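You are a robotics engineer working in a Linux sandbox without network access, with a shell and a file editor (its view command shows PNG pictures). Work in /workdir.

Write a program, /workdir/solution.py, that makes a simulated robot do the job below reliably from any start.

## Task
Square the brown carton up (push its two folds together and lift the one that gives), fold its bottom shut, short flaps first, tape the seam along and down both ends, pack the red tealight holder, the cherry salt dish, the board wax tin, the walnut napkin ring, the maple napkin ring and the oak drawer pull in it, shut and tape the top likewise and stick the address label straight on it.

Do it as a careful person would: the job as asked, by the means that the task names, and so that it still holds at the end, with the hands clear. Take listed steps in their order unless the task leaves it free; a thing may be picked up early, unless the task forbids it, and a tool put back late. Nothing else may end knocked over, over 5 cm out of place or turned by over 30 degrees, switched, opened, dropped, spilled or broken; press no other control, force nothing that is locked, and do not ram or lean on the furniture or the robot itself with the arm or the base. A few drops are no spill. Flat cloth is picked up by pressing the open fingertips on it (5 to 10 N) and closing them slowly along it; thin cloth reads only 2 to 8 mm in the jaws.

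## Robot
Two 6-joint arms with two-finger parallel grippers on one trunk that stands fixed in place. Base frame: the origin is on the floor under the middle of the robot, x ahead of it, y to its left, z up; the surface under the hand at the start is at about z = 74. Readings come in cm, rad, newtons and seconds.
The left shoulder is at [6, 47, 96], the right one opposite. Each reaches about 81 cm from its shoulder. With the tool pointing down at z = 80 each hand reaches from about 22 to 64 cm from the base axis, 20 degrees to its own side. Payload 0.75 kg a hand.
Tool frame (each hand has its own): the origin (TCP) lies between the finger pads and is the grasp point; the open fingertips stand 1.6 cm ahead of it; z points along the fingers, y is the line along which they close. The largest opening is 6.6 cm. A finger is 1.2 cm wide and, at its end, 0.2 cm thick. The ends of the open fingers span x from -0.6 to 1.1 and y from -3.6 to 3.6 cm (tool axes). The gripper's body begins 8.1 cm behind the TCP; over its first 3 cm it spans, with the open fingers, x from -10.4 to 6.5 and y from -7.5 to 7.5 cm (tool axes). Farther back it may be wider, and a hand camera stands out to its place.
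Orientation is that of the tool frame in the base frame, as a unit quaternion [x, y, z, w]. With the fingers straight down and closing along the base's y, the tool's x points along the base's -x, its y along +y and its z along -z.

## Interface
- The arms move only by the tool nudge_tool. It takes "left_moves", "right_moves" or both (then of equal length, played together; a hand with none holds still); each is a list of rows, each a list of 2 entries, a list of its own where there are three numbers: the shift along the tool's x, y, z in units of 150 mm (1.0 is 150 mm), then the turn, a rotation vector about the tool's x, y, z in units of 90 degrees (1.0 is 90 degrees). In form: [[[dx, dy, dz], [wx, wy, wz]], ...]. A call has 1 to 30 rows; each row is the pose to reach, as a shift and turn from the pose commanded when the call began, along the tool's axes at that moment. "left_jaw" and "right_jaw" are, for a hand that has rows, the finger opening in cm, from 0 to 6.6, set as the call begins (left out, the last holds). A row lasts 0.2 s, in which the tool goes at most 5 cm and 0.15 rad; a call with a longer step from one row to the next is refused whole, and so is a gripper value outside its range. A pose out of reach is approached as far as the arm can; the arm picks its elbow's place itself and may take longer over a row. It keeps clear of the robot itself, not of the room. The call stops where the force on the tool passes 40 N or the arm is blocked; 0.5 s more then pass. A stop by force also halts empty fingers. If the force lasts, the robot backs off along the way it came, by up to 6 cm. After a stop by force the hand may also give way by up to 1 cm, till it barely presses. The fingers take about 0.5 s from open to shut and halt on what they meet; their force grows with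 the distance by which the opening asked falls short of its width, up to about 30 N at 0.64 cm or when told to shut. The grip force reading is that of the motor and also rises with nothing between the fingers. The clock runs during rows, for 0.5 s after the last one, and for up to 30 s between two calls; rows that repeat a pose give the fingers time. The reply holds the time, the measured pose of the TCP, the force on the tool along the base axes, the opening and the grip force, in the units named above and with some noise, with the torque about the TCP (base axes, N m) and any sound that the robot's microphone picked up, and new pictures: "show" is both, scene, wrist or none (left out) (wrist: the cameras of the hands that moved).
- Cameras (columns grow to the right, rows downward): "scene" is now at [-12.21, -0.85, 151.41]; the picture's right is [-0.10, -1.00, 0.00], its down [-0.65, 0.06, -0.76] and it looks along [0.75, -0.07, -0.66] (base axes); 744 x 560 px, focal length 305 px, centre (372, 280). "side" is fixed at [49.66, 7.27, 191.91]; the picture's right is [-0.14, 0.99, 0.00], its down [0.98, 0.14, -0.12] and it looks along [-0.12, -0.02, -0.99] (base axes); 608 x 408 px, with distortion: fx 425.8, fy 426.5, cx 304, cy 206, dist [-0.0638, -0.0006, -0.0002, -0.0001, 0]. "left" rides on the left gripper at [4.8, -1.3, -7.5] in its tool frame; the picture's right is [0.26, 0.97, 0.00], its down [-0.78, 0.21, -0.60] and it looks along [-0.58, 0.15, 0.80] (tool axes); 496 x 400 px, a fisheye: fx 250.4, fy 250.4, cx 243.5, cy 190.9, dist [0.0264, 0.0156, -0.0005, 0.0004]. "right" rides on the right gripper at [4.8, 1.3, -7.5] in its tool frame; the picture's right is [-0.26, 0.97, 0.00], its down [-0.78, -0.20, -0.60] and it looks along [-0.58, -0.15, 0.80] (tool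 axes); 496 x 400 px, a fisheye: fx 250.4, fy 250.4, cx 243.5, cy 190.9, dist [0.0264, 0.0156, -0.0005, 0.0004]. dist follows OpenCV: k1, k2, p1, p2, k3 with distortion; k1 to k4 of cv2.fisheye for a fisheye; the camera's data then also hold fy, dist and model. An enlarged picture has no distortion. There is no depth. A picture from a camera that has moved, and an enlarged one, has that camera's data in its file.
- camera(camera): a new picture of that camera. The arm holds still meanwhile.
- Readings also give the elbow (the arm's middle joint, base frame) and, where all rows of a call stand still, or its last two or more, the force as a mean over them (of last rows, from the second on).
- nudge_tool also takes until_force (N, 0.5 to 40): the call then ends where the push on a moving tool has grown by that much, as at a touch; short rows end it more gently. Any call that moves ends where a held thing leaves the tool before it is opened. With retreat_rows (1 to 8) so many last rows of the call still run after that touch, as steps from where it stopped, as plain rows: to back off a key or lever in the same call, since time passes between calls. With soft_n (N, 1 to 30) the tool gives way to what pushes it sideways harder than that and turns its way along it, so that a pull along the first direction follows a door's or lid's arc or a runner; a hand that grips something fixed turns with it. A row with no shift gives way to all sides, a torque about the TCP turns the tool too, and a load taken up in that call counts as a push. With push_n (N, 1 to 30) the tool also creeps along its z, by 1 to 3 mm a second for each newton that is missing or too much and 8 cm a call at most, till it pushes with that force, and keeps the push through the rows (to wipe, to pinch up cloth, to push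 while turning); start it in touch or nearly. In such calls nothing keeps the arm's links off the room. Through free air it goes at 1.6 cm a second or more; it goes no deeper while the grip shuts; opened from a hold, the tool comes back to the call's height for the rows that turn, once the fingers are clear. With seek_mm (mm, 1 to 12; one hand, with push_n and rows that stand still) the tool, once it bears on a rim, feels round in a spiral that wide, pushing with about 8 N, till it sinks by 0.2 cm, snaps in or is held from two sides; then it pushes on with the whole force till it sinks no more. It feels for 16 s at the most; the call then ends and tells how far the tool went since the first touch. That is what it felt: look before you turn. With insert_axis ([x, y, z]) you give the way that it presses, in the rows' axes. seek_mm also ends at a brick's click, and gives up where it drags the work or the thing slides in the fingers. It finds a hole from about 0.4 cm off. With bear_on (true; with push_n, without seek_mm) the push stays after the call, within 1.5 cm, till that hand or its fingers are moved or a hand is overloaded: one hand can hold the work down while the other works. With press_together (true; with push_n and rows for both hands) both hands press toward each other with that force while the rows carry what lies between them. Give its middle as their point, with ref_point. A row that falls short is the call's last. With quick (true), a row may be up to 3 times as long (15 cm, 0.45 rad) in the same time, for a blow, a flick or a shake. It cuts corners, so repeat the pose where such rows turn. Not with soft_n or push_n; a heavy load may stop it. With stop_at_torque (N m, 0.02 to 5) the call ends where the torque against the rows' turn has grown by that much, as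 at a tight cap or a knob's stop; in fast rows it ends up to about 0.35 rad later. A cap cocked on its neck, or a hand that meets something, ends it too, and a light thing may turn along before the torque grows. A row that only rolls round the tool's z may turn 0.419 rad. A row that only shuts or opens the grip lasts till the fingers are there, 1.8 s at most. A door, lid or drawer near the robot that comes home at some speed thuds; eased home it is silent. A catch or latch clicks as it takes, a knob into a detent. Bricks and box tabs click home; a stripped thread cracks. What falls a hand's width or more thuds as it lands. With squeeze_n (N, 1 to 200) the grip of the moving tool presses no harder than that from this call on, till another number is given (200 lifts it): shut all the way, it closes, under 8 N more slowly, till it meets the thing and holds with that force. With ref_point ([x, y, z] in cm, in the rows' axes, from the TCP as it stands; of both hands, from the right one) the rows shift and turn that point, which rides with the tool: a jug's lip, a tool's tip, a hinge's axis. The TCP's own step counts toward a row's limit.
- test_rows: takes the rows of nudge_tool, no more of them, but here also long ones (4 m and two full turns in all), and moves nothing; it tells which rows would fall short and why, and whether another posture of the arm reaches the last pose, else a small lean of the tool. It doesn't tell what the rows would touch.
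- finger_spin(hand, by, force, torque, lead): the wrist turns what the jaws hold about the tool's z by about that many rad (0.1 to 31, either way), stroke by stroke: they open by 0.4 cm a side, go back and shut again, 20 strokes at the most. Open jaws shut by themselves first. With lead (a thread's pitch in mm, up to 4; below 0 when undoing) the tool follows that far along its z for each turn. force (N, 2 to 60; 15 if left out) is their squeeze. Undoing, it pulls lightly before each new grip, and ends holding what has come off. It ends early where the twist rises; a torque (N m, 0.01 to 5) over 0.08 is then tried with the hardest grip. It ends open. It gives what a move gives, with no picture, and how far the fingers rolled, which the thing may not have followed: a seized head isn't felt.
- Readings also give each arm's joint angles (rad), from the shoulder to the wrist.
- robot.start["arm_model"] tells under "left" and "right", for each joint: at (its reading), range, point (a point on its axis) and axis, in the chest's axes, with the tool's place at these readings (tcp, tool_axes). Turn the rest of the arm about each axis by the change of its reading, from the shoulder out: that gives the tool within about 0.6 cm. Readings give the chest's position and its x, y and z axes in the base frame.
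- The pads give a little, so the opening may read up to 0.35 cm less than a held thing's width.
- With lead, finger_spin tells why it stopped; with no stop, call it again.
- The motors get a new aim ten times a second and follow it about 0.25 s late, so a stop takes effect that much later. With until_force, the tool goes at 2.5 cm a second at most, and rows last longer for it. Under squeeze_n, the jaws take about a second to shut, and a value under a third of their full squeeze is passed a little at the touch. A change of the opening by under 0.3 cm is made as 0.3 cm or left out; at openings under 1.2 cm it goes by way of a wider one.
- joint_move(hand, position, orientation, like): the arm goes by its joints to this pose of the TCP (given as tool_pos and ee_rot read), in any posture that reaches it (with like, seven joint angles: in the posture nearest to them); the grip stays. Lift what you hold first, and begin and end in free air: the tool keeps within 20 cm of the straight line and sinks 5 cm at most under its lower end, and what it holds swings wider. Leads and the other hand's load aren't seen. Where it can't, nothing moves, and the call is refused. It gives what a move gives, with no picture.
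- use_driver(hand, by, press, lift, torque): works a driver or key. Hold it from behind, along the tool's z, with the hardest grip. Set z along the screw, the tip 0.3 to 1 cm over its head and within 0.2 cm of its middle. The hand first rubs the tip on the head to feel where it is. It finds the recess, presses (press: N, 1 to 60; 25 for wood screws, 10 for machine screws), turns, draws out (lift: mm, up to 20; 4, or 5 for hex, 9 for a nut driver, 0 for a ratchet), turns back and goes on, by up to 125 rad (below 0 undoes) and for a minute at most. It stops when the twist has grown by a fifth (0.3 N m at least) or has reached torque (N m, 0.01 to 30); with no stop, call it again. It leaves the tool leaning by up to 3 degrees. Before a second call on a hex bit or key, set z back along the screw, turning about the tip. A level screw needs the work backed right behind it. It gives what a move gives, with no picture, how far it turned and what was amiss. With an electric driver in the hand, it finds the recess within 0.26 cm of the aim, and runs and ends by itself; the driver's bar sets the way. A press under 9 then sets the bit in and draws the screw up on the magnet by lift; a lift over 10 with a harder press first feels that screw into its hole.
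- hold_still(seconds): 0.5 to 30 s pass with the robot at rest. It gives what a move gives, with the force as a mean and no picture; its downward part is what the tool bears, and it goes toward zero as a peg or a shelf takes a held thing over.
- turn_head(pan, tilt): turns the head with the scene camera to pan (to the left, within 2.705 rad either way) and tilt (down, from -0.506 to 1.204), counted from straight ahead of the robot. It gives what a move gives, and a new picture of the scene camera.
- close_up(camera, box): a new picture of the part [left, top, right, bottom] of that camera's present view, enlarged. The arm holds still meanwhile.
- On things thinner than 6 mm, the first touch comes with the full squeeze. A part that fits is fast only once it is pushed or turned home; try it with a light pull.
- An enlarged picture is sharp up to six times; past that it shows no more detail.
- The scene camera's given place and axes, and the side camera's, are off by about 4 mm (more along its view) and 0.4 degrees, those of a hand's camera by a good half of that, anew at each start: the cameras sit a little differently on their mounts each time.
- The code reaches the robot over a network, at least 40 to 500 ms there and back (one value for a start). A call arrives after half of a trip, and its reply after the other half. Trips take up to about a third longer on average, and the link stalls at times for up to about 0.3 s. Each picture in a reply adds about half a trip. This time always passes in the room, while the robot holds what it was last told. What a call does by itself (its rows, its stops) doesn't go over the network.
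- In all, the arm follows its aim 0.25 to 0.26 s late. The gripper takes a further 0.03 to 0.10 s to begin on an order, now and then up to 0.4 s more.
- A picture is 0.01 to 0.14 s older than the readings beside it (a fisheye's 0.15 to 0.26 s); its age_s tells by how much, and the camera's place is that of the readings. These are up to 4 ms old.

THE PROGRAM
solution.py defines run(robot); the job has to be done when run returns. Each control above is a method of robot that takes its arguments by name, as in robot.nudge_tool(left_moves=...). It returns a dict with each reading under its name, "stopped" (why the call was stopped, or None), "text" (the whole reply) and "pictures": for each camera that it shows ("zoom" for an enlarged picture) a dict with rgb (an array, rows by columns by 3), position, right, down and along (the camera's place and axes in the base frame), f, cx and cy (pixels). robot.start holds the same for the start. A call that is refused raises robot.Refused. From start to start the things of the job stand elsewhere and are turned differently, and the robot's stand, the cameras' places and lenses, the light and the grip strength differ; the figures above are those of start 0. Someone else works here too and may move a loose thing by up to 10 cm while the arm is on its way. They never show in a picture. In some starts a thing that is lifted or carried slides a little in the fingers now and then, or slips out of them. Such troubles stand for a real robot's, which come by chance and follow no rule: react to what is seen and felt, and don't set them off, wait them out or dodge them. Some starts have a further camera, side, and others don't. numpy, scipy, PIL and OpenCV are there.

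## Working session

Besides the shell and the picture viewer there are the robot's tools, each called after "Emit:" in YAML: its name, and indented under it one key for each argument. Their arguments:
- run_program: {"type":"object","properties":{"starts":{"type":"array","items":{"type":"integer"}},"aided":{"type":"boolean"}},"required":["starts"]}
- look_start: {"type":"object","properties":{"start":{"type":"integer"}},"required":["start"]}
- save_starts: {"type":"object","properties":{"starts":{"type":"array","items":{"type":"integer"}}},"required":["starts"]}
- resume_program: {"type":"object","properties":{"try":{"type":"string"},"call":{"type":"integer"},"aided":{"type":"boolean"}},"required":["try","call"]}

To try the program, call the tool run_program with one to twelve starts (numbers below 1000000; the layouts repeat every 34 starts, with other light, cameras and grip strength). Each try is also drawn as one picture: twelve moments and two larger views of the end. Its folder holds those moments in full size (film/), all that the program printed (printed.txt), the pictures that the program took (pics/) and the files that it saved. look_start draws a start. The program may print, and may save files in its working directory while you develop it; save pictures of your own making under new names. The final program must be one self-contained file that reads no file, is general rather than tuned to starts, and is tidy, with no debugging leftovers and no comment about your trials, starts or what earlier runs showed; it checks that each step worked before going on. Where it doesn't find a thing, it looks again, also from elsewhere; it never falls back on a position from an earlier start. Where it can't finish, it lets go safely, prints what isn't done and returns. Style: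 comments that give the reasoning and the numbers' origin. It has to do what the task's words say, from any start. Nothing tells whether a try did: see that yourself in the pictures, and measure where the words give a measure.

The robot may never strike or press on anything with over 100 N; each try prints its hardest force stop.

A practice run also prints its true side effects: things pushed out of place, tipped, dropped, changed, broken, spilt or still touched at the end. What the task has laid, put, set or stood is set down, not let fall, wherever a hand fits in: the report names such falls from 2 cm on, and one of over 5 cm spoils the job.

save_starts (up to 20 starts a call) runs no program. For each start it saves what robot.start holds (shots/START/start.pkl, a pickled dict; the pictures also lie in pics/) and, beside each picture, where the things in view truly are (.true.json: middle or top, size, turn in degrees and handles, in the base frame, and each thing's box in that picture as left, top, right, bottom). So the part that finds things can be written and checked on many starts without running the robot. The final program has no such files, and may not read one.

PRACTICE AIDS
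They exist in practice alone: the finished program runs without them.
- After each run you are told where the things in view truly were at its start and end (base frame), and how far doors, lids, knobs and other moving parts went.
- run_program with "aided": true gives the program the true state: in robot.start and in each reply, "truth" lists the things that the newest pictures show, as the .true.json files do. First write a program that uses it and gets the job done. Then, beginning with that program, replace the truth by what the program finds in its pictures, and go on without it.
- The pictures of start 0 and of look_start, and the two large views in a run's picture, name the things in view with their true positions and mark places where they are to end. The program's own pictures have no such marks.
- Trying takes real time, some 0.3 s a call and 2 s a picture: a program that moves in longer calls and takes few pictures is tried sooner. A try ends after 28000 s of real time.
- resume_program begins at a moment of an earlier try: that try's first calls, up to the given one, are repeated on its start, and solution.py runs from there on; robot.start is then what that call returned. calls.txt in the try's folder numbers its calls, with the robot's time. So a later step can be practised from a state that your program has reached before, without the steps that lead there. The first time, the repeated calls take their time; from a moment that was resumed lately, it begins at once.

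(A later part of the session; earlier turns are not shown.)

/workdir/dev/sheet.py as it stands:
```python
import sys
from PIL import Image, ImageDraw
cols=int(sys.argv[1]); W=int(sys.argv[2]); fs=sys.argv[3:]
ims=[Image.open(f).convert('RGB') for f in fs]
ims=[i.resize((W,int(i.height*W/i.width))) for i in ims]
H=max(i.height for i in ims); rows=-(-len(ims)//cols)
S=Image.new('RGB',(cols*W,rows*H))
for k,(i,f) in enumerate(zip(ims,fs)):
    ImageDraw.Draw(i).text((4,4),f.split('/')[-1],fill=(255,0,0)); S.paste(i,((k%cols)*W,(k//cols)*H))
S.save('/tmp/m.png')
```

```bash
cd /workdir; grep -n "def straighten" -B22 -A52 dev/p/f_turn.py; python3 dev/sheet.py 2 520 $(ls runs/111_start7/film/* | tail -1) $(ls runs/111_start7/pics/*zoom.png | tail -1)
```

```text
151-
152-        def nipping(carton, up=0):  # 3 cm in from the flap's edge
153-            crease = carton.top - 3 * carton.e + (WIDTH + CARD) / 2 * carton.n
154-            return tip_at(crease + (FLAP - 3 + up) * Z, frame_zy(-Z, carton.n))
155-
156-        self.bench.stand = self.free_place(0)
157-        for _ in range(3):
158-            here, there = self.carton, self.carton.changed([0, 1, 2], self.bench.stand)
159-            if np.abs(here.creases() - there.creases()).max() < 1:
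160-                return
161-            self.fly(left, nipping(here, 9), left_jaw=5)
162-            body.go(left, nipping(here), step=1.5)
163-            body.jaws(left, 0, rows=5, squeeze_n=200)
164-            log_hand(self, 'nipped', left)
165-            body.go(left, nipping(there, 0.2), step=0.7, twist=0.03)
166-            log_hand(self, 'shunted', left)
167-            body.jaws(left, 5)
168-            self.rise(9, left)
169-            self.bench.retire(left)
170-            self.bench.carton = there
171-            self.bench.see_carton(shape=[4, 5, 6, 7], reach=3, arm=left)
172-
173:    def straighten(self):
174-        """Steers a carton that has been shoved back to its place, with a corner in each open hand."""
175-        here, there = self.carton, self.carton.changed([0, 1, 2], self.bench.stand)
176-
177-        # The hands lean so far that only their tips touch the walls, and push low enough not to tip it.
178-        def cornering(place, gap, up=0):
179-            e = heading(place[2])
180-            corner = (WIDTH / 2 + CARD) * left_of(e) - (LENGTH / 2 + CARD) * e
181-            out = unit(left_of(e) - e)
182-            middle = vec(*place[:2], min(here.top[2] - 2.5, TABLE + 12) + up)
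183-            return [tip_at(middle + side * (corner + (gap - 3.3) * out),
184-                           frame_zx(leaning((side * out, 30)), side * out)) for side in (1, -1)]
185-
186-        unfolded = here.flaps[LONG].min() < 25  # such flaps would be in the hands' way
187-        if unfolded or np.abs(here.creases() - there.creases()).max() < 2.5:
188-            return
189-        places = np.linspace(here.state[:3], there.state[:3], 6)
190-        self.reach(cornering(places[0], 3, 16), left_jaw=6.6, right_jaw=6.6)
191-        self.hands([cornering(places[0], 3), cornering(places[0], 0.3)], step=1.5)
192-        log_hand(self, 'cornered', self.left, self.right)
193-        self.hands([cornering(place, 0.3) for place in places[1:]], step=1)
194-        log_hand(self, f'steered to {places[-1].round(1)}', self.left, self.right)
195-        self.hands([cornering(places[-1], 3), cornering(places[-1], 3, 16)], step=2)
196-        self.bench.retire()
197-        self.bench.carton = there
198-        self.bench.see_carton(reach=3)
```

View /tmp/m.png

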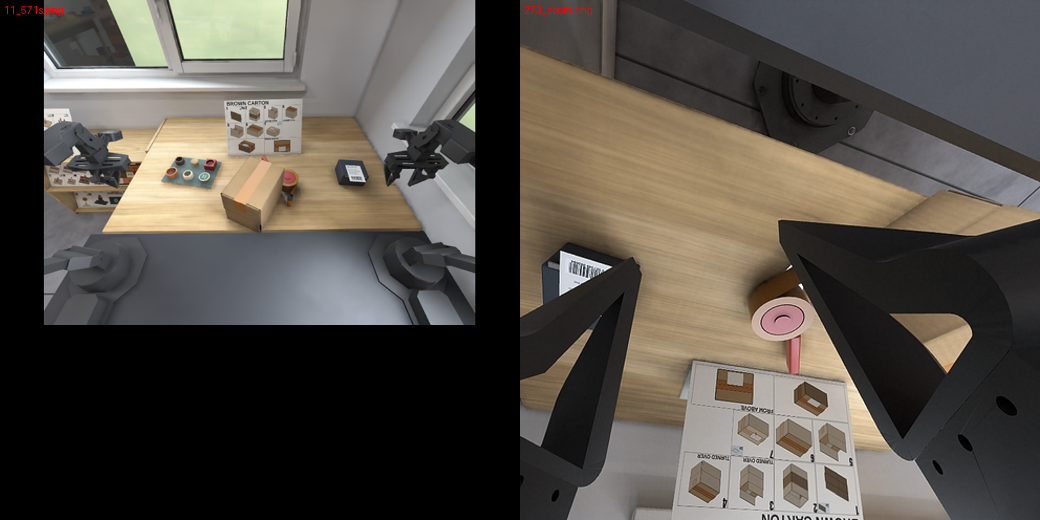

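```bash
cd /workdir; wc -l dev/p/[a-k]_*.py; cat dev/p/h_gun.py
```

```text
   407 dev/p/a_core.py
   156 dev/p/b_sight.py
   471 dev/p/c_things.py
   317 dev/p/d_bench.py
   286 dev/p/e_square.py
   198 dev/p/f_turn.py
   154 dev/p/g_fold.py
   317 dev/p/h_gun.py
   277 dev/p/h_tape.py
   138 dev/p/i_pack.py
   142 dev/p/j_label.py
    77 dev/p/k_job.py
  2940 total


# ---------------------------------------------------------------------------------------------
# Handling the tape gun
# ---------------------------------------------------------------------------------------------

def gun_axes(pitch, e):
    """The gun's own x, y and z when it stands over a line along e, its head down by the pitch."""
    x = e * np.cos(rad(pitch)) - Z * np.sin(rad(pitch))
    y = e * np.sin(rad(pitch)) + Z * np.cos(rad(pitch))
    return np.column_stack([x, y, np.cross(x, y)])


def tipped_gun(share, yaw):
    """Its axes on the way from lying on its plate (0) to standing at a pitch of 65 (1)."""
    lying = about_z(rad(yaw))
    return spin(share * spin_of(gun_axes(65, lying[:, 0]) @ lying.T)) @ lying


def by_size(*ranges):
    """All changes of x, y and yaw in these ranges, the smallest first; 5 degrees count as 1 cm."""
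    return np.array(sorted(itertools.product(*ranges),
                           key=lambda c: np.hypot(c[0], c[1]) + abs(c[2]) / 5))


class GunHandling(Step):
    """Slides the lying gun about with the right hand, and gets it back if it has fallen."""

    # In the gun's frame: the grip close behind the head, where the weight twists it least, a grip
    # at the handle's end, and the middle of the gun's 0.42 kg.
    GRIP, END, MIDDLE = vec(-9.1, -2.6, 2.3), vec(-15.5, -2.6, 3.1), vec(-1.9, -1, 2.4)
    WEIGHT = -0.42 * 9.81 * Z
    HULL = np.concatenate(HEAD)

    def __init__(self, bench):
        super().__init__(bench)
        self.gun = bench.gun
        self.home = None     # where it lay when the hand first took it
        self.fell_at = None  # where it has left the fingers, until it is found on its plate again

    def room(self, points):
        """The least distance from points (last but one axis) to the carton and the other things."""
        carton = self.carton
        own = (points - carton.top) @ about_z(rad(carton.yaw))
        beyond = np.maximum((np.abs(own[..., :2]) - (LENGTH / 2, WIDTH / 2)).max(axis=-1), own[..., 2])
        gaps = np.where(beyond < 0, beyond, carton.distance(points))  # below 0 inside the carton
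        return np.minimum(self.bench.room(points, without=[self.gun]), gaps.min(axis=-1))

    def wrist_yaw(self, point, yaw, most):
        """A yaw of the hand at a point, counted the way the wrist turns from the arm's heading."""
        outward = azimuth(point - self.right.shoulder)
        return outward + np.clip(wrap(yaw - outward), -most, most)

    def hand_at(self, point, yaw, held=DOWN):
        return point, about_z(rad(self.wrist_yaw(point, yaw, 165))) @ held

    def at_handle(self, place, held=DOWN):
        return self.hand_at(placed(self.GRIP, *place), place[2], held)

    def holds_gun(self):
        """The roller is 2.4 cm thick; the handle is 2.2 cm wide, and 3.8 cm across its corners."""
        return 1.5 < self.body.opening(self.right) < 4.2

    def take(self, pose, squeeze=200):
        body, right = self.body, self.right
        self.fly(right, raised(pose, 14), right_jaw=5)
        body.go(right, [raised(pose, 8), raised(pose, 4.5), pose], step=1.5)
        body.jaws(right, 0, rows=6, squeeze_n=squeeze)
        log_hand(self, 'gun gripped', right)
        if not self.holds_gun():
            self.let_gun_go()
            raise Trouble('the fingers missed the tape gun')

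    def grip_gun(self, held=DOWN):
        seen = None
        while seen is None or np.abs(self.gun.place - seen)[:2].max() > 1.5:
            seen = self.gun.place
            self.fly(self.right, raised(self.at_handle(seen, held), 14), right_jaw=5)
            self.bench.spot(self.gun)
        self.take(self.at_handle(self.gun.place, held))
        if self.home is None:
            self.home = self.gun.place.copy()

    def let_gun_go(self):
        self.right.load, self.right.push_at = [], TIP
        self.body.jaws(self.right, 5, squeeze_n=200)
        self.rise(14, self.right)

    def drag(self, way):
        """Moves the gun over the table, which rubs with about 2 N, and lets it go."""
        try:
            rubbed = [(p, R, 2 * unit(last[0] - p)) for last, (p, R) in zip(way, way[1:])]
            self.body.go(self.right, rubbed + way[-1:], step=1, twist=0.06)
        finally:
            self.let_gun_go()

    def route(self, goal):
        """Places by which the gun slides to a goal: straight on, or in a bow round other things."""
        gun = self.gun
        start, goal = (vec(x, y, self.wrist_yaw(placed(self.GRIP, x, y, yaw), yaw, 180))
                       for x, y, yaw in (gun.place, goal))
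        shares = np.linspace(0, 1, 16)[:, None]
        waves = np.sin(np.pi * shares * (1, 2))
        hand = swept([(self.GRIP, DOWN)], 2.2)
        outline = np.concatenate([self.HULL[::2], gun.solid, gun.spots, hand[::2]])
        steps = vec(4, 4, 20, 2, 2, 10)

        def places(bow):
            return start + shares * (goal - start) + waves @ bow.reshape(2, 3)

        def merit(bow):
            room = self.room(np.array([gun.at(outline, place) for place in places(bow)]))
            on_table = places(bow)[:, 0] - self.bench.front - 6
            return np.minimum(np.minimum(room, on_table), 1.5).sum() - 0.5 * np.abs(bow / steps).sum()

        across = left_of(goal - start) / max(np.linalg.norm(level(goal - start)), 1)
        bows = [climb(merit, np.r_[by * across, NONE], steps, 3) for by in (0, -12, 12)]
        return places(max(bows, key=lambda pair: pair[1])[0])

    def slide_gun(self, goal, slack=0.5):
        """Slides the gun to a place, unless it lies within slack cm of it. Tells whether it did."""
        if np.abs(self.gun.points(goal) - self.gun.points()).max() < slack:
            return False
        self.grip_gun()
        self.drag([self.at_handle(place) for place in self.route(goal)])
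        self.gun.place = goal.copy()
        log_hand(self, f'gun slid {goal.round(1)} {Dev.seen["red tape gun"]["centre"]}', self.right)
        return True

    def slide_home(self):
        if self.home is None:
            return
        if self.fell_at is not None:
            self.recover()
        for _ in range(3):
            self.bench.spot(self.gun)
            if not self.slide_gun(self.home, 2):
                self.gun.enough = Thing.enough
                return
            self.bench.retire(self.right)
        raise Trouble("the tape gun isn't back at its place")

    # ----- after a fall -----

    def find_fallen(self):
        """It rests on its plate, on its roll, or on edge on two of handle, roller and roll."""
        def guesses(edges, near, reach):
            for axes in (np.eye(3), turn(X, 180), *(gun_axes(pitch, X) for pitch in (-7, 130, 201))):
                gun = FallenGun(axes)
                gun.place, merit = gun.find(edges, near, reach)
                log('  fallen', gun.place.round(1), round(merit, 2)) if merit > 0.15 else None
                yield merit, gun

        def likeliest(found):
            return max(found, key=lambda pair: pair[0])

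        right_half = self.bench.edges(block((25, -68, TABLE), (80, 25, TABLE)))
        merit, gun = likeliest(guesses(right_half, vec(52, -22), (28, 46)))
        near = gun.place[:2] if merit > 0.12 else self.fell_at[:2]
        looks = self.bench.looks(vec(*near, TABLE) + block((-8, -8, 0), (8, 8, 8)), 8.0, self.right)
        for edges, reach in looks:
            merit, gun = likeliest([(merit, gun), *guesses(edges, near, (reach, reach))])
            if merit > 0.22:
                break
        if merit < 0.1:  # between the two, it is probably half hidden by the carton
            raise Trouble("the fallen tape gun can't be seen")
        return gun

    def stretched(self, pose):
        """The pose, leant to be within reach. That lowers the wrist, so it may have to lean on."""
        for _ in range(3):
            pose = self.right.within_reach(pose)
        return pose

    def topple(self, gun):
        """Pushes over a gun that stands on edge: onto its plate, if there is room on that side."""
        x, _, z = gun.solid.T
        hub = gun.at(gun.lying(2.9 * Z))

        # The fingers lean, so that only their tips touch the roll, and rub upward. A level push
        # would hold that side down by its friction, and the gun would slide instead.
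        def pushing(side):
            way = side * heading(gun.place[2] + 90)
            R = frame_zx(leaning((-way, 35)), -way)
            return [self.stretched(tip_at(hub + ahead * way + up * Z, R))
                    for ahead, up in ((-5, 1.2), (4, 5))]

        def merit(side):
            lying = gun.at(np.column_stack([x, side * (z + 2.9) - 2.9, 0 * z + 3]))
            room = self.room(np.r_[lying, swept(pushing(side), 0)])
            return min(room, 0) + min(self.right.ease(*pushing(side)), 0) + 2 * side

        way = pushing(max((1, -1), key=merit))
        self.fly(self.right, raised(way[0], 14), right_jaw=0)
        self.body.go(self.right, way, step=1)
        self.rise(12, self.right)

    def at_end(self, gun, place):
        """The hand's pose at the end of a flat gun's handle."""
        return self.hand_at(gun.at(gun.lying(self.END), place), place[2] + 180 * (gun.axes[2, 2] < 0))

    def at_roller(self, gun, place, lean, aside):
        """Fingers slant across the roller from the shoulder's side, so that they can't miss it."""
        roller = gun.at(gun.lying(ROLLER), place)
        # The blade and the plate lie behind the roller, on a line 37 degrees off the gun's axis.
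        ahead = place[2] + azimuth(gun.axes @ heading(-37))
        off = wrap(azimuth(self.right.shoulder - roller) + aside - ahead)
        out = heading(ahead + np.clip(off, -30, 30))
        return roller, frame_zx(leaning((out, lean)), out)

    def in_view(self, gun, place):
        """With its handle hidden by the carton, a gun on its roll looks much like one on its plate."""
        view = View(self.bench.whole)
        carton = Delaunay(view.project(self.carton.panels().reshape(-1, 3)))
        points = np.r_[gun.points(place), gun.at(gun.spots, place)]
        return np.all(carton.find_simplex(view.project(points)) < 0)

    def lack(self, gun, place):
        """How many cm too far out the handle of a flat gun is; 1 more if hidden, 5 if hemmed in."""
        # So low down, the shoulder is at its stop from about 64 cm on. To be turned over, the gun
        # has to be nearer still, or its weight would stall the shoulder.
        on_plate = gun.axes[2, 2] > 0
        pose, reach = (self.at_handle(place), 63.5) if on_plate else (self.at_end(gun, place), 58)
        beyond = np.linalg.norm(level(pose[0] - self.right.shoulder)) - reach
        pose = self.right.within_reach(pose)
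        free = self.right.ease(pose) > 0 and self.room(swept([pose], 5)) > 0.3
        return max(beyond, 0) + (not self.in_view(gun, place)) + 5 * (not free)

    def tow(self, gun):
        """Pulls a flat gun to where it lacks least. Tells whether there was a way to a better place."""
        def way(grip, places):
            return [self.stretched(grip(gun, place)) for place in places]

        def room(grip, places):  # of the hand, less than none if it can't get there
            poses = way(grip, places)
            off = swept(poses[:1], 5) - gun.at(gun.lying(2.9 * Z))  # from the middle of the roll
            roll = np.maximum(np.hypot(off[:, 0], off[:, 1]) - 5.4, off[:, 2] - 2.9).min()
            return min(self.room(swept(poses, 5)), roll, 1) if self.right.ease(*poses) > 0 else -9

        def gaps(place):  # of each of the gun's points
            return self.room(gun.points(place)[::2, None])

        grips = [self.at_end] + [partial(self.at_roller, lean=lean, aside=aside)
                                 for lean in (30, 12, 55) for aside in (0, -40, 40)]
        grips = sorted(((room(grip, [gun.place]), grip) for grip in grips), key=lambda pair: -pair[0])
        log('  grips', [round(first, 1) for first, _ in grips])
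        tight = np.minimum(gaps(gun.place) - 0.5, 0)
        changes = by_size(range(-28, 13, 4), range(-28, 29, 4), range(-90, 91, 15))[1:]
        # It will lag behind the hand by some 2 cm.
        lacks = np.array([self.lack(gun, gun.place + change + (2, 2, 0)) for change in changes])
        for index in np.argsort(lacks, kind='stable')[:np.sum(lacks <= self.lack(gun, gun.place) * 0.7)]:
            places = gun.place + np.linspace(0, 1, 7)[:, None] * changes[index]
            if any(np.any(gaps(place) < tight) for place in places[::-1]):
                continue
            for first, grip in grips:
                if first > -1.5 and room(grip, places) > first - 0.5:
                    log('  tow', changes[index], f'{lacks[index]:.1f} {first:.1f} {tight.min():.1f}', getattr(grip, 'keywords', 'end'))
                    self.take(way(grip, places)[0])
                    self.drag(way(grip, places))
                    return True
        return False

    def turn_gun_over(self, gun):
        """Held lightly by its handle's end, it swings head down; then it is laid on its other side."""
        body, right = self.body, self.right
        outline = np.concatenate([HANDLE, self.HULL, self.HULL + 6 * X, swept([(self.END, DOWN)], 5)])

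        def merit(at):
            return min(self.room(placed(outline, *at)), 3) - np.abs(at - self.home).sum() / 20

        place, _ = climb(merit, self.home, (2, 2, 6), 2)
        end, upright = self.hand_at(placed(self.END, *place), place[2])

        def lowered(angle, tilt, spare=0):  # the head is 26 cm from the grip, and is dragged a little
            ahead, up = 30 * (1 - np.cos(rad(angle))), 26 * np.sin(rad(angle)) + spare
            return (end + ahead * heading(place[2]) + up * Z,
                    turn(heading(place[2] + 90), -tilt) @ upright)

        p, R = self.at_end(gun, gun.place)
        self.take((p, R), squeeze=12)
        right.load = [(self.WEIGHT, NONE)]
        body.go(right, [(p + ahead * heading(gun.place[2]) + up * Z, R)
                        for ahead, up in ((2, 12), (8, 22), (14, 33))], step=2)
        log_hand(self, f'hangs {Dev.seen["red tape gun"]}', right)
        body.go(right, body.arc(right, lowered(68, 0, 9)), step=2, twist=0.1, hold=2)
        body.jaws(right, 0, squeeze_n=200)  # now the pads hold it at some 25 degrees from plumb
        body.go(right, lowered(68, 40, 4), step=1.5, twist=0.07)
        log_hand(self, f'tilted {place.round()} {Dev.seen["red tape gun"]}', right)
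        body.go(right, [lowered(angle, 0.6 * angle) for angle in (68, 55, 40, 20, 0)],
                step=1.5, twist=0.07)
        self.let_gun_go()

    def recover(self):
        """Gets the fallen gun to lie on its plate with its handle in reach."""
        for _ in range(8):
            self.bench.retire(self.right)
            gun = self.find_fallen()
            self.gun.place = gun.place
            log_fallen(self, gun)
            lack = self.lack(gun, gun.place)
            try:
                if abs(gun.axes[2, 2]) < 0.5:
                    self.topple(gun)
                elif lack and self.tow(gun):
                    continue
                elif lack > 3:
                    raise Trouble('the fallen tape gun is out of reach')
                elif gun.axes[2, 2] < 0:
                    self.turn_gun_over(gun)
                else:
                    # Its place is known, so it may now lie in the carton's shade or partly hidden.
                    self.fell_at, self.gun.enough = None, 0.2
                    return
            except Halted:  # it has slipped out again, or has caught on something
                log('  halted', Dev.n)
                self.bench.regain()
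        raise Trouble("the fallen tape gun won't lie on its plate")
```

```bash
cd /workdir; cat dev/final.py
```

```text
"""Builds /workdir/solution.py (or the given path) from p/[a-k]_*.py without the development lines."""
import glob, re, sys
out = []
for f in sorted(glob.glob('/workdir/dev/p/[a-k]_*.py')):
    for line in open(f).read().splitlines():
        s = line.strip()
        if re.match(r'log(_\w+)?\(', s) or 'Dev.shots' in s or s.endswith('# dev'):
            continue
        out.append(line)
open(sys.argv[1] if len(sys.argv) > 1 else '/workdir/solution.py', 'w').write('\n'.join(out).rstrip() + '\n')
```

```bash
cd /workdir; cat dev/p/f_turn.py dev/p/k_job.py; python3 dev/final.py /tmp/f.py; awk 'length>104 {print FILENAME": "FNR": "length}' /tmp/f.py
```

```text
# ---------------------------------------------------------------------------------------------
# Turning the carton: first onto its top flaps, later over onto its taped bottom
# ---------------------------------------------------------------------------------------------

ON_FLAPS, UPRIGHT = HEIGHT / 2 + FLAP, HEIGHT / 2 + CARD / 2  # heights of the tube's middle


def flanks(middle, yaw, roll, tilt=0, gap=0, force=0, load=NONE):
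    """Both hands against the long walls, tilted (alike, or each its own way) about their two tips.

    At roll 0 the tips are side by side, and the tilt raises the wrist.
    """
    e = heading(yaw)
    n = left_of(e)
    return [tip_at(middle + side * n * (WIDTH / 2 + CARD + gap),
                   turn(n, -roll) @ turn(e, side * angle) @ frame_zx(-side * n, -Z),
                   side * force * n + load) for side, angle in zip((1, -1), np.broadcast_to(tilt, 2))]


class Turning(Step):
    SQUEEZE = 10  # lifts the carton by friction and doesn't dent it
    # Where the upright carton is held: so high and with the hands so tilted that they stay over the
    # deck and the neighbours, and still flat enough for the tips to grip.
    HIGH_UP, TILT = 9.2, 12

    def free_place(self, best_y, along=None, tilt=0, pull=0.15, drift=0):
        """Where the carton can stand: x, y, yaw. With along, hands hold it so far from its middle.

        With the gun at an end wall, the right shoulder bears 10.5 of the 11.8 N m that stall it.
        That is near x = 36 with the seam at about -30 degrees, where both ends load it alike;
        farther out the carton has to stand more to the right. The pull says how much that counts,
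        and the drift by how much the carton will turn before it is taped.
        """
        bench = self.bench
        spots = np.array(list(itertools.product(np.arange(35.5, 42), np.arange(-7.0, 7), [0])))
        points = rectangle(-11.4, 11.4, -8.4, 8.4, 0.5).mean(axis=1)[::2]
        if along is not None:
            points = np.concatenate([points] + [
                swept(flanks(vec(along, 0, self.HIGH_UP), 0, 0, tilt, gap), 4.5) for gap in (0, 2)])
        beyond = spots[:, 0] - 36
        best_yaw = -30 - 0.4 * beyond + 0.3 * spots[:, 1] - drift
        options = []
        for yaw in range(-38, -11, 2):
            room = np.minimum(bench.room(placed(points, 0, 0, yaw) + spots[:, None]),
                              spots[:, 0] - bench.front - 6)
            off = np.abs(beyond) + np.abs(spots[:, 1] - best_y + 0.45 * beyond)
            merit = np.minimum(room, 1.5) - pull * (off + np.abs(yaw - best_yaw) / 2)
            options += [(m, r, x, y, yaw) for m, r, (x, y, _) in zip(merit, room, spots)]
        for _, room, x, y, yaw in sorted(options, reverse=True):
            grip = vec(x, y, TABLE + self.HIGH_UP) + (along or 0) * heading(yaw)
            holding = zip(self.body.arms, flanks(grip, yaw, 0, tilt))
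            if along is None or all(arm.postures(*pose[:2]) for arm, pose in holding):
                log('free place', x, y, yaw, f'room {room:.1f}')
                return [x, y, yaw]
        raise Trouble('there is no place for the carton')

    def stand_on_top_flaps(self):
        """The left hand takes the lying carton by its uppermost bottom flap and hangs it upright."""
        body, left, lying = self.body, self.left, self.carton
        if lying.height:  # an earlier attempt has done it after all
            return
        # Folding its flaps will turn the light carton to the left by a few degrees.
        standing = Carton(self.free_place(-2, drift=3) + [lying.corner] + [0] * 8, ON_FLAPS)
        self.bench.stand = standing.state[:3] + (0, 0, 3)
        along = HEIGHT / 2 + 5.2  # from the wall's middle to the grip, 3 cm in from the flap's edge
        grip = lying.panels()[2].mean(axis=0) - along * lying.n
        hang = standing.panels()[2].mean(axis=0) + along * Z
        # The hand comes from the left, where its arm is, and tilted, to keep its rail off the deck.
        flat = frame_zy(turn(Z, -30) @ lying.n, Z)
        R = turn(lying.e, -12) @ flat
        hung = (np.column_stack([standing.e, -Z, standing.n]) @
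                np.column_stack([lying.e, lying.n, Z]).T @ flat)
        back = grip - 7 * R[:, 2]
        self.fly(left, (back + 14 * Z, R), left_jaw=5)
        body.go(left, [(back + 2 * Z, R), (back, R), (grip + 0.2 * Z, R)], step=2)
        body.jaws(left, 0, rows=5, squeeze_n=200)
        log_hand(self, 'gripped', left)
        if body.opening(left) < 0.15:
            body.jaws(left, 5)
            raise Trouble('the fingers missed the flap')
        left.load = [(-1.0 * Z, vec(0, 0, 9))]
        body.go(left, (grip + 14 * Z, R), step=1.5)
        body.go(left, [(hang + 7 * Z, hung), (hang + 2 * Z, hung)], step=2, twist=0.1)
        left.load = []
        body.go(left, (hang - 0.2 * Z, hung, 1.5 * Z), step=0.6)
        log_hand(self, 'down', left)
        body.jaws(left, 4)
        clear = hang - 6 * hung[:, 2]
        body.go(left, [(clear, hung), (clear + 3 * Z + 10 * standing.n, hung)], step=2)
        self.bench.retire(left)
        self.bench.carton = standing
        self.bench.see_carton(shape=[3])

    def quarter_turn(self, grip, yaw, tilt, extent, goal, goal_yaw, goal_tilt):
        """Takes the carton between both hands, rolls it toward the robot and sets it down.

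        The extent is how far the carton reaches from the grip, back and down. It stays just clear
        of the table all the way.
        """
        back, down = extent
        self.hands([flanks(grip, yaw, -90, tilt, gap) for gap in (2, 0)], step=1.2)
        self.hands([flanks(grip, yaw, -90, tilt, force=self.SQUEEZE)], hold=1)
        log_hand(self, 'squeezed', self.left, self.right)
        poses = []
        for share in np.linspace(0, 1, 10):
            roll = rad(90 * share)
            height = TABLE + 2 + back * np.sin(roll) + down * np.cos(roll)
            middle = level(grip + (goal - grip) * share) + height * Z
            poses.append(flanks(middle, yaw + (goal_yaw - yaw) * share, 90 * share - 90,
                                tilt * (1 - share) + goal_tilt * share ** 2, force=self.SQUEEZE))
        self.hands(poses, step=1.5, twist=0.09)
        self.hands([flanks(goal - 0.2 * Z, goal_yaw, 0, goal_tilt, force=self.SQUEEZE, load=Z)],
                   step=0.6)
        log_hand(self, 'set down', self.left, self.right)
        self.hands([flanks(goal, goal_yaw, 0, goal_tilt, gap) for gap in (0, 2)], step=1)

    def turn_over(self):
        """Two quarter turns, with a rest on the end wall between them: the wrists can't roll more."""
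        if self.carton.height == UPRIGHT:
            return
        self.straighten()
        carton = self.carton
        height, along = self.HIGH_UP, -2.5  # on its end, the carton is held well over its neighbours
        x, y, yaw = self.free_place(0, along, self.TILT, pull=0.02)
        half = LENGTH / 2 + CARD
        grip = carton.top - 4 * Z - along * carton.e
        for tilt in (vec(angle, 0) for angle in (0, -4, -8, -12)):  # brings the left wrist nearer
            above = flanks(grip + 9 * Z, carton.yaw, -90, tilt, 4)
            if self.left.ease(above[0], flanks(grip, carton.yaw, -90, tilt, 2)[0]) > 5:
                break
        self.fly(self.right, (above[1][0] - 12 * carton.n + 4 * Z, above[1][1]), bend=-1)
        self.reach(above, left_jaw=4.5, right_jaw=4.5)
        rest_yaw = -15
        rest = vec(max(x - 3, self.bench.front + 6), (y + carton.centre[1]) / 2, TABLE + half - along)
        self.quarter_turn(grip, carton.yaw, tilt, (half - along, grip[2] - TABLE), rest, rest_yaw, 0)
        grip = rest + (height - 4) * heading(rest_yaw)
        self.hands([flanks(rest + 2.5 * Z, rest_yaw, 0, gap=2),
                    flanks(grip + 2.5 * Z, rest_yaw, -90, gap=2)], twist=0.14)
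        goal = vec(x, y, TABLE + height) + along * heading(yaw)
        self.quarter_turn(grip, rest_yaw, 0, (height, half - along), goal, yaw, self.TILT)
        self.bench.carton = Carton([x, y, yaw, 180 - carton.corner] + [0] * 4 + [90] * 4, UPRIGHT)
        self.hands([flanks(goal + 18 * Z, yaw, 0, 26, gap=5)], step=2.5)
        self.bench.retire()
        self.bench.see_carton(shape=[4, 5, 6, 7], reach=3, arm=self.left)

    def shunt(self):
        """Slides the upright carton by a long flap to where it can be both packed and taped."""
        body, left = self.body, self.left

        def nipping(carton, up=0):  # 3 cm in from the flap's edge
            crease = carton.top - 3 * carton.e + (WIDTH + CARD) / 2 * carton.n
            return tip_at(crease + (FLAP - 3 + up) * Z, frame_zy(-Z, carton.n))

        self.bench.stand = self.free_place(0)
        for _ in range(3):
            here, there = self.carton, self.carton.changed([0, 1, 2], self.bench.stand)
            if np.abs(here.creases() - there.creases()).max() < 1:
                return
            self.fly(left, nipping(here, 9), left_jaw=5)
            body.go(left, nipping(here), step=1.5)
            body.jaws(left, 0, rows=5, squeeze_n=200)
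            log_hand(self, 'nipped', left)
            body.go(left, nipping(there, 0.2), step=0.7, twist=0.03)
            log_hand(self, 'shunted', left)
            body.jaws(left, 5)
            self.rise(9, left)
            self.bench.retire(left)
            self.bench.carton = there
            self.bench.see_carton(shape=[4, 5, 6, 7], reach=3, arm=left)

    def straighten(self):
        """Steers a carton that has been shoved back to its place, with a corner in each open hand."""
        here, there = self.carton, self.carton.changed([0, 1, 2], self.bench.stand)

        # The hands lean so far that only their tips touch the walls, and push low enough not to tip it.
        def cornering(place, gap, up=0):
            e = heading(place[2])
            corner = (WIDTH / 2 + CARD) * left_of(e) - (LENGTH / 2 + CARD) * e
            out = unit(left_of(e) - e)
            middle = vec(*place[:2], min(here.top[2] - 2.5, TABLE + 12) + up)
            return [tip_at(middle + side * (corner + (gap - 3.3) * out),
                           frame_zx(leaning((side * out, 30)), side * out)) for side in (1, -1)]

        unfolded = here.flaps[LONG].min() < 25  # such flaps would be in the hands' way
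        if unfolded or np.abs(here.creases() - there.creases()).max() < 2.5:
            return
        places = np.linspace(here.state[:3], there.state[:3], 6)
        self.reach(cornering(places[0], 3, 16), left_jaw=6.6, right_jaw=6.6)
        self.hands([cornering(places[0], 3), cornering(places[0], 0.3)], step=1.5)
        log_hand(self, 'cornered', self.left, self.right)
        self.hands([cornering(place, 0.3) for place in places[1:]], step=1)
        log_hand(self, f'steered to {places[-1].round(1)}', self.left, self.right)
        self.hands([cornering(places[-1], 3), cornering(places[-1], 3, 16)], step=2)
        self.bench.retire()
        self.bench.carton = there
        self.bench.see_carton(reach=3)


# ---------------------------------------------------------------------------------------------
# The job
# ---------------------------------------------------------------------------------------------

ATTEMPTS = 4  # at each step; every one starts from a fresh look at the carton
MISHAPS = (Trouble, ValueError, cv2.error)  # the last two come from a fit with nothing to work on


class Job:
    PUT_BACK = 'putting the tape gun back'

    def __init__(self, bench):
        self.bench = bench
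        self.turning, self.folding, self.taping = Turning(bench), Folding(bench), Taping(bench)
        self.labelling, packing = Labelling(bench), Packing(bench)
        self.steps = [
            ('finding the things', bench.prepare),
            ('squaring the carton up', Squaring(bench).run),
            ('standing it bottom up', self.turning.stand_on_top_flaps),
            ('shutting and taping its bottom', self.seal),
            ('turning it over', self.turning.turn_over),
            ('moving it within reach', self.turning.shunt),
            ('opening its top', self.folding.spread_long_flaps),
            *((f'packing the {ware.name}', partial(packing.pack, ware)) for ware in bench.goods),
            ('shutting and taping its top', self.seal),
            (self.PUT_BACK, self.taping.slide_home),
            ('sticking the label on', self.label)]

    def seal(self):
        self.taping.fetch()
        self.turning.straighten()
        self.taping.make_ready()
        self.folding.shut()
        self.taping.run()

    def label(self):
        if not self.labelling.held:
            self.turning.straighten()
        self.labelling.run()

    def attempt(self, what, step):
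        """Tells whether the step was done."""
        for attempt in range(ATTEMPTS):
            try:
                if attempt:
                    self.bench.regain()
                step()
                return True
            except MISHAPS as trouble:
                log_trouble(trouble)
                print(f'Trouble with {what}: {trouble}.')
        return False

    def tidy_up(self):
        for step in (self.bench.draw_back, self.taping.slide_home, self.bench.draw_back):
            with suppress(*MISHAPS):
                step()

    def run(self):
        undone = []
        for index, (what, step) in enumerate(self.steps):
            if not self.attempt(what, step):
                self.tidy_up()
                undone.append(what)
                if what != self.PUT_BACK:  # all other steps build on one another
                    undone += [later for later, _ in self.steps[index + 1:]]
                    break
        if undone:
            print(f'Not done: {"; ".join(undone)}.')
        else:
            print('The carton is packed, taped and labelled.')


def run(robot):
    Job(Bench(Body(robot))).run()
/tmp/f.py: 2209: 105
```

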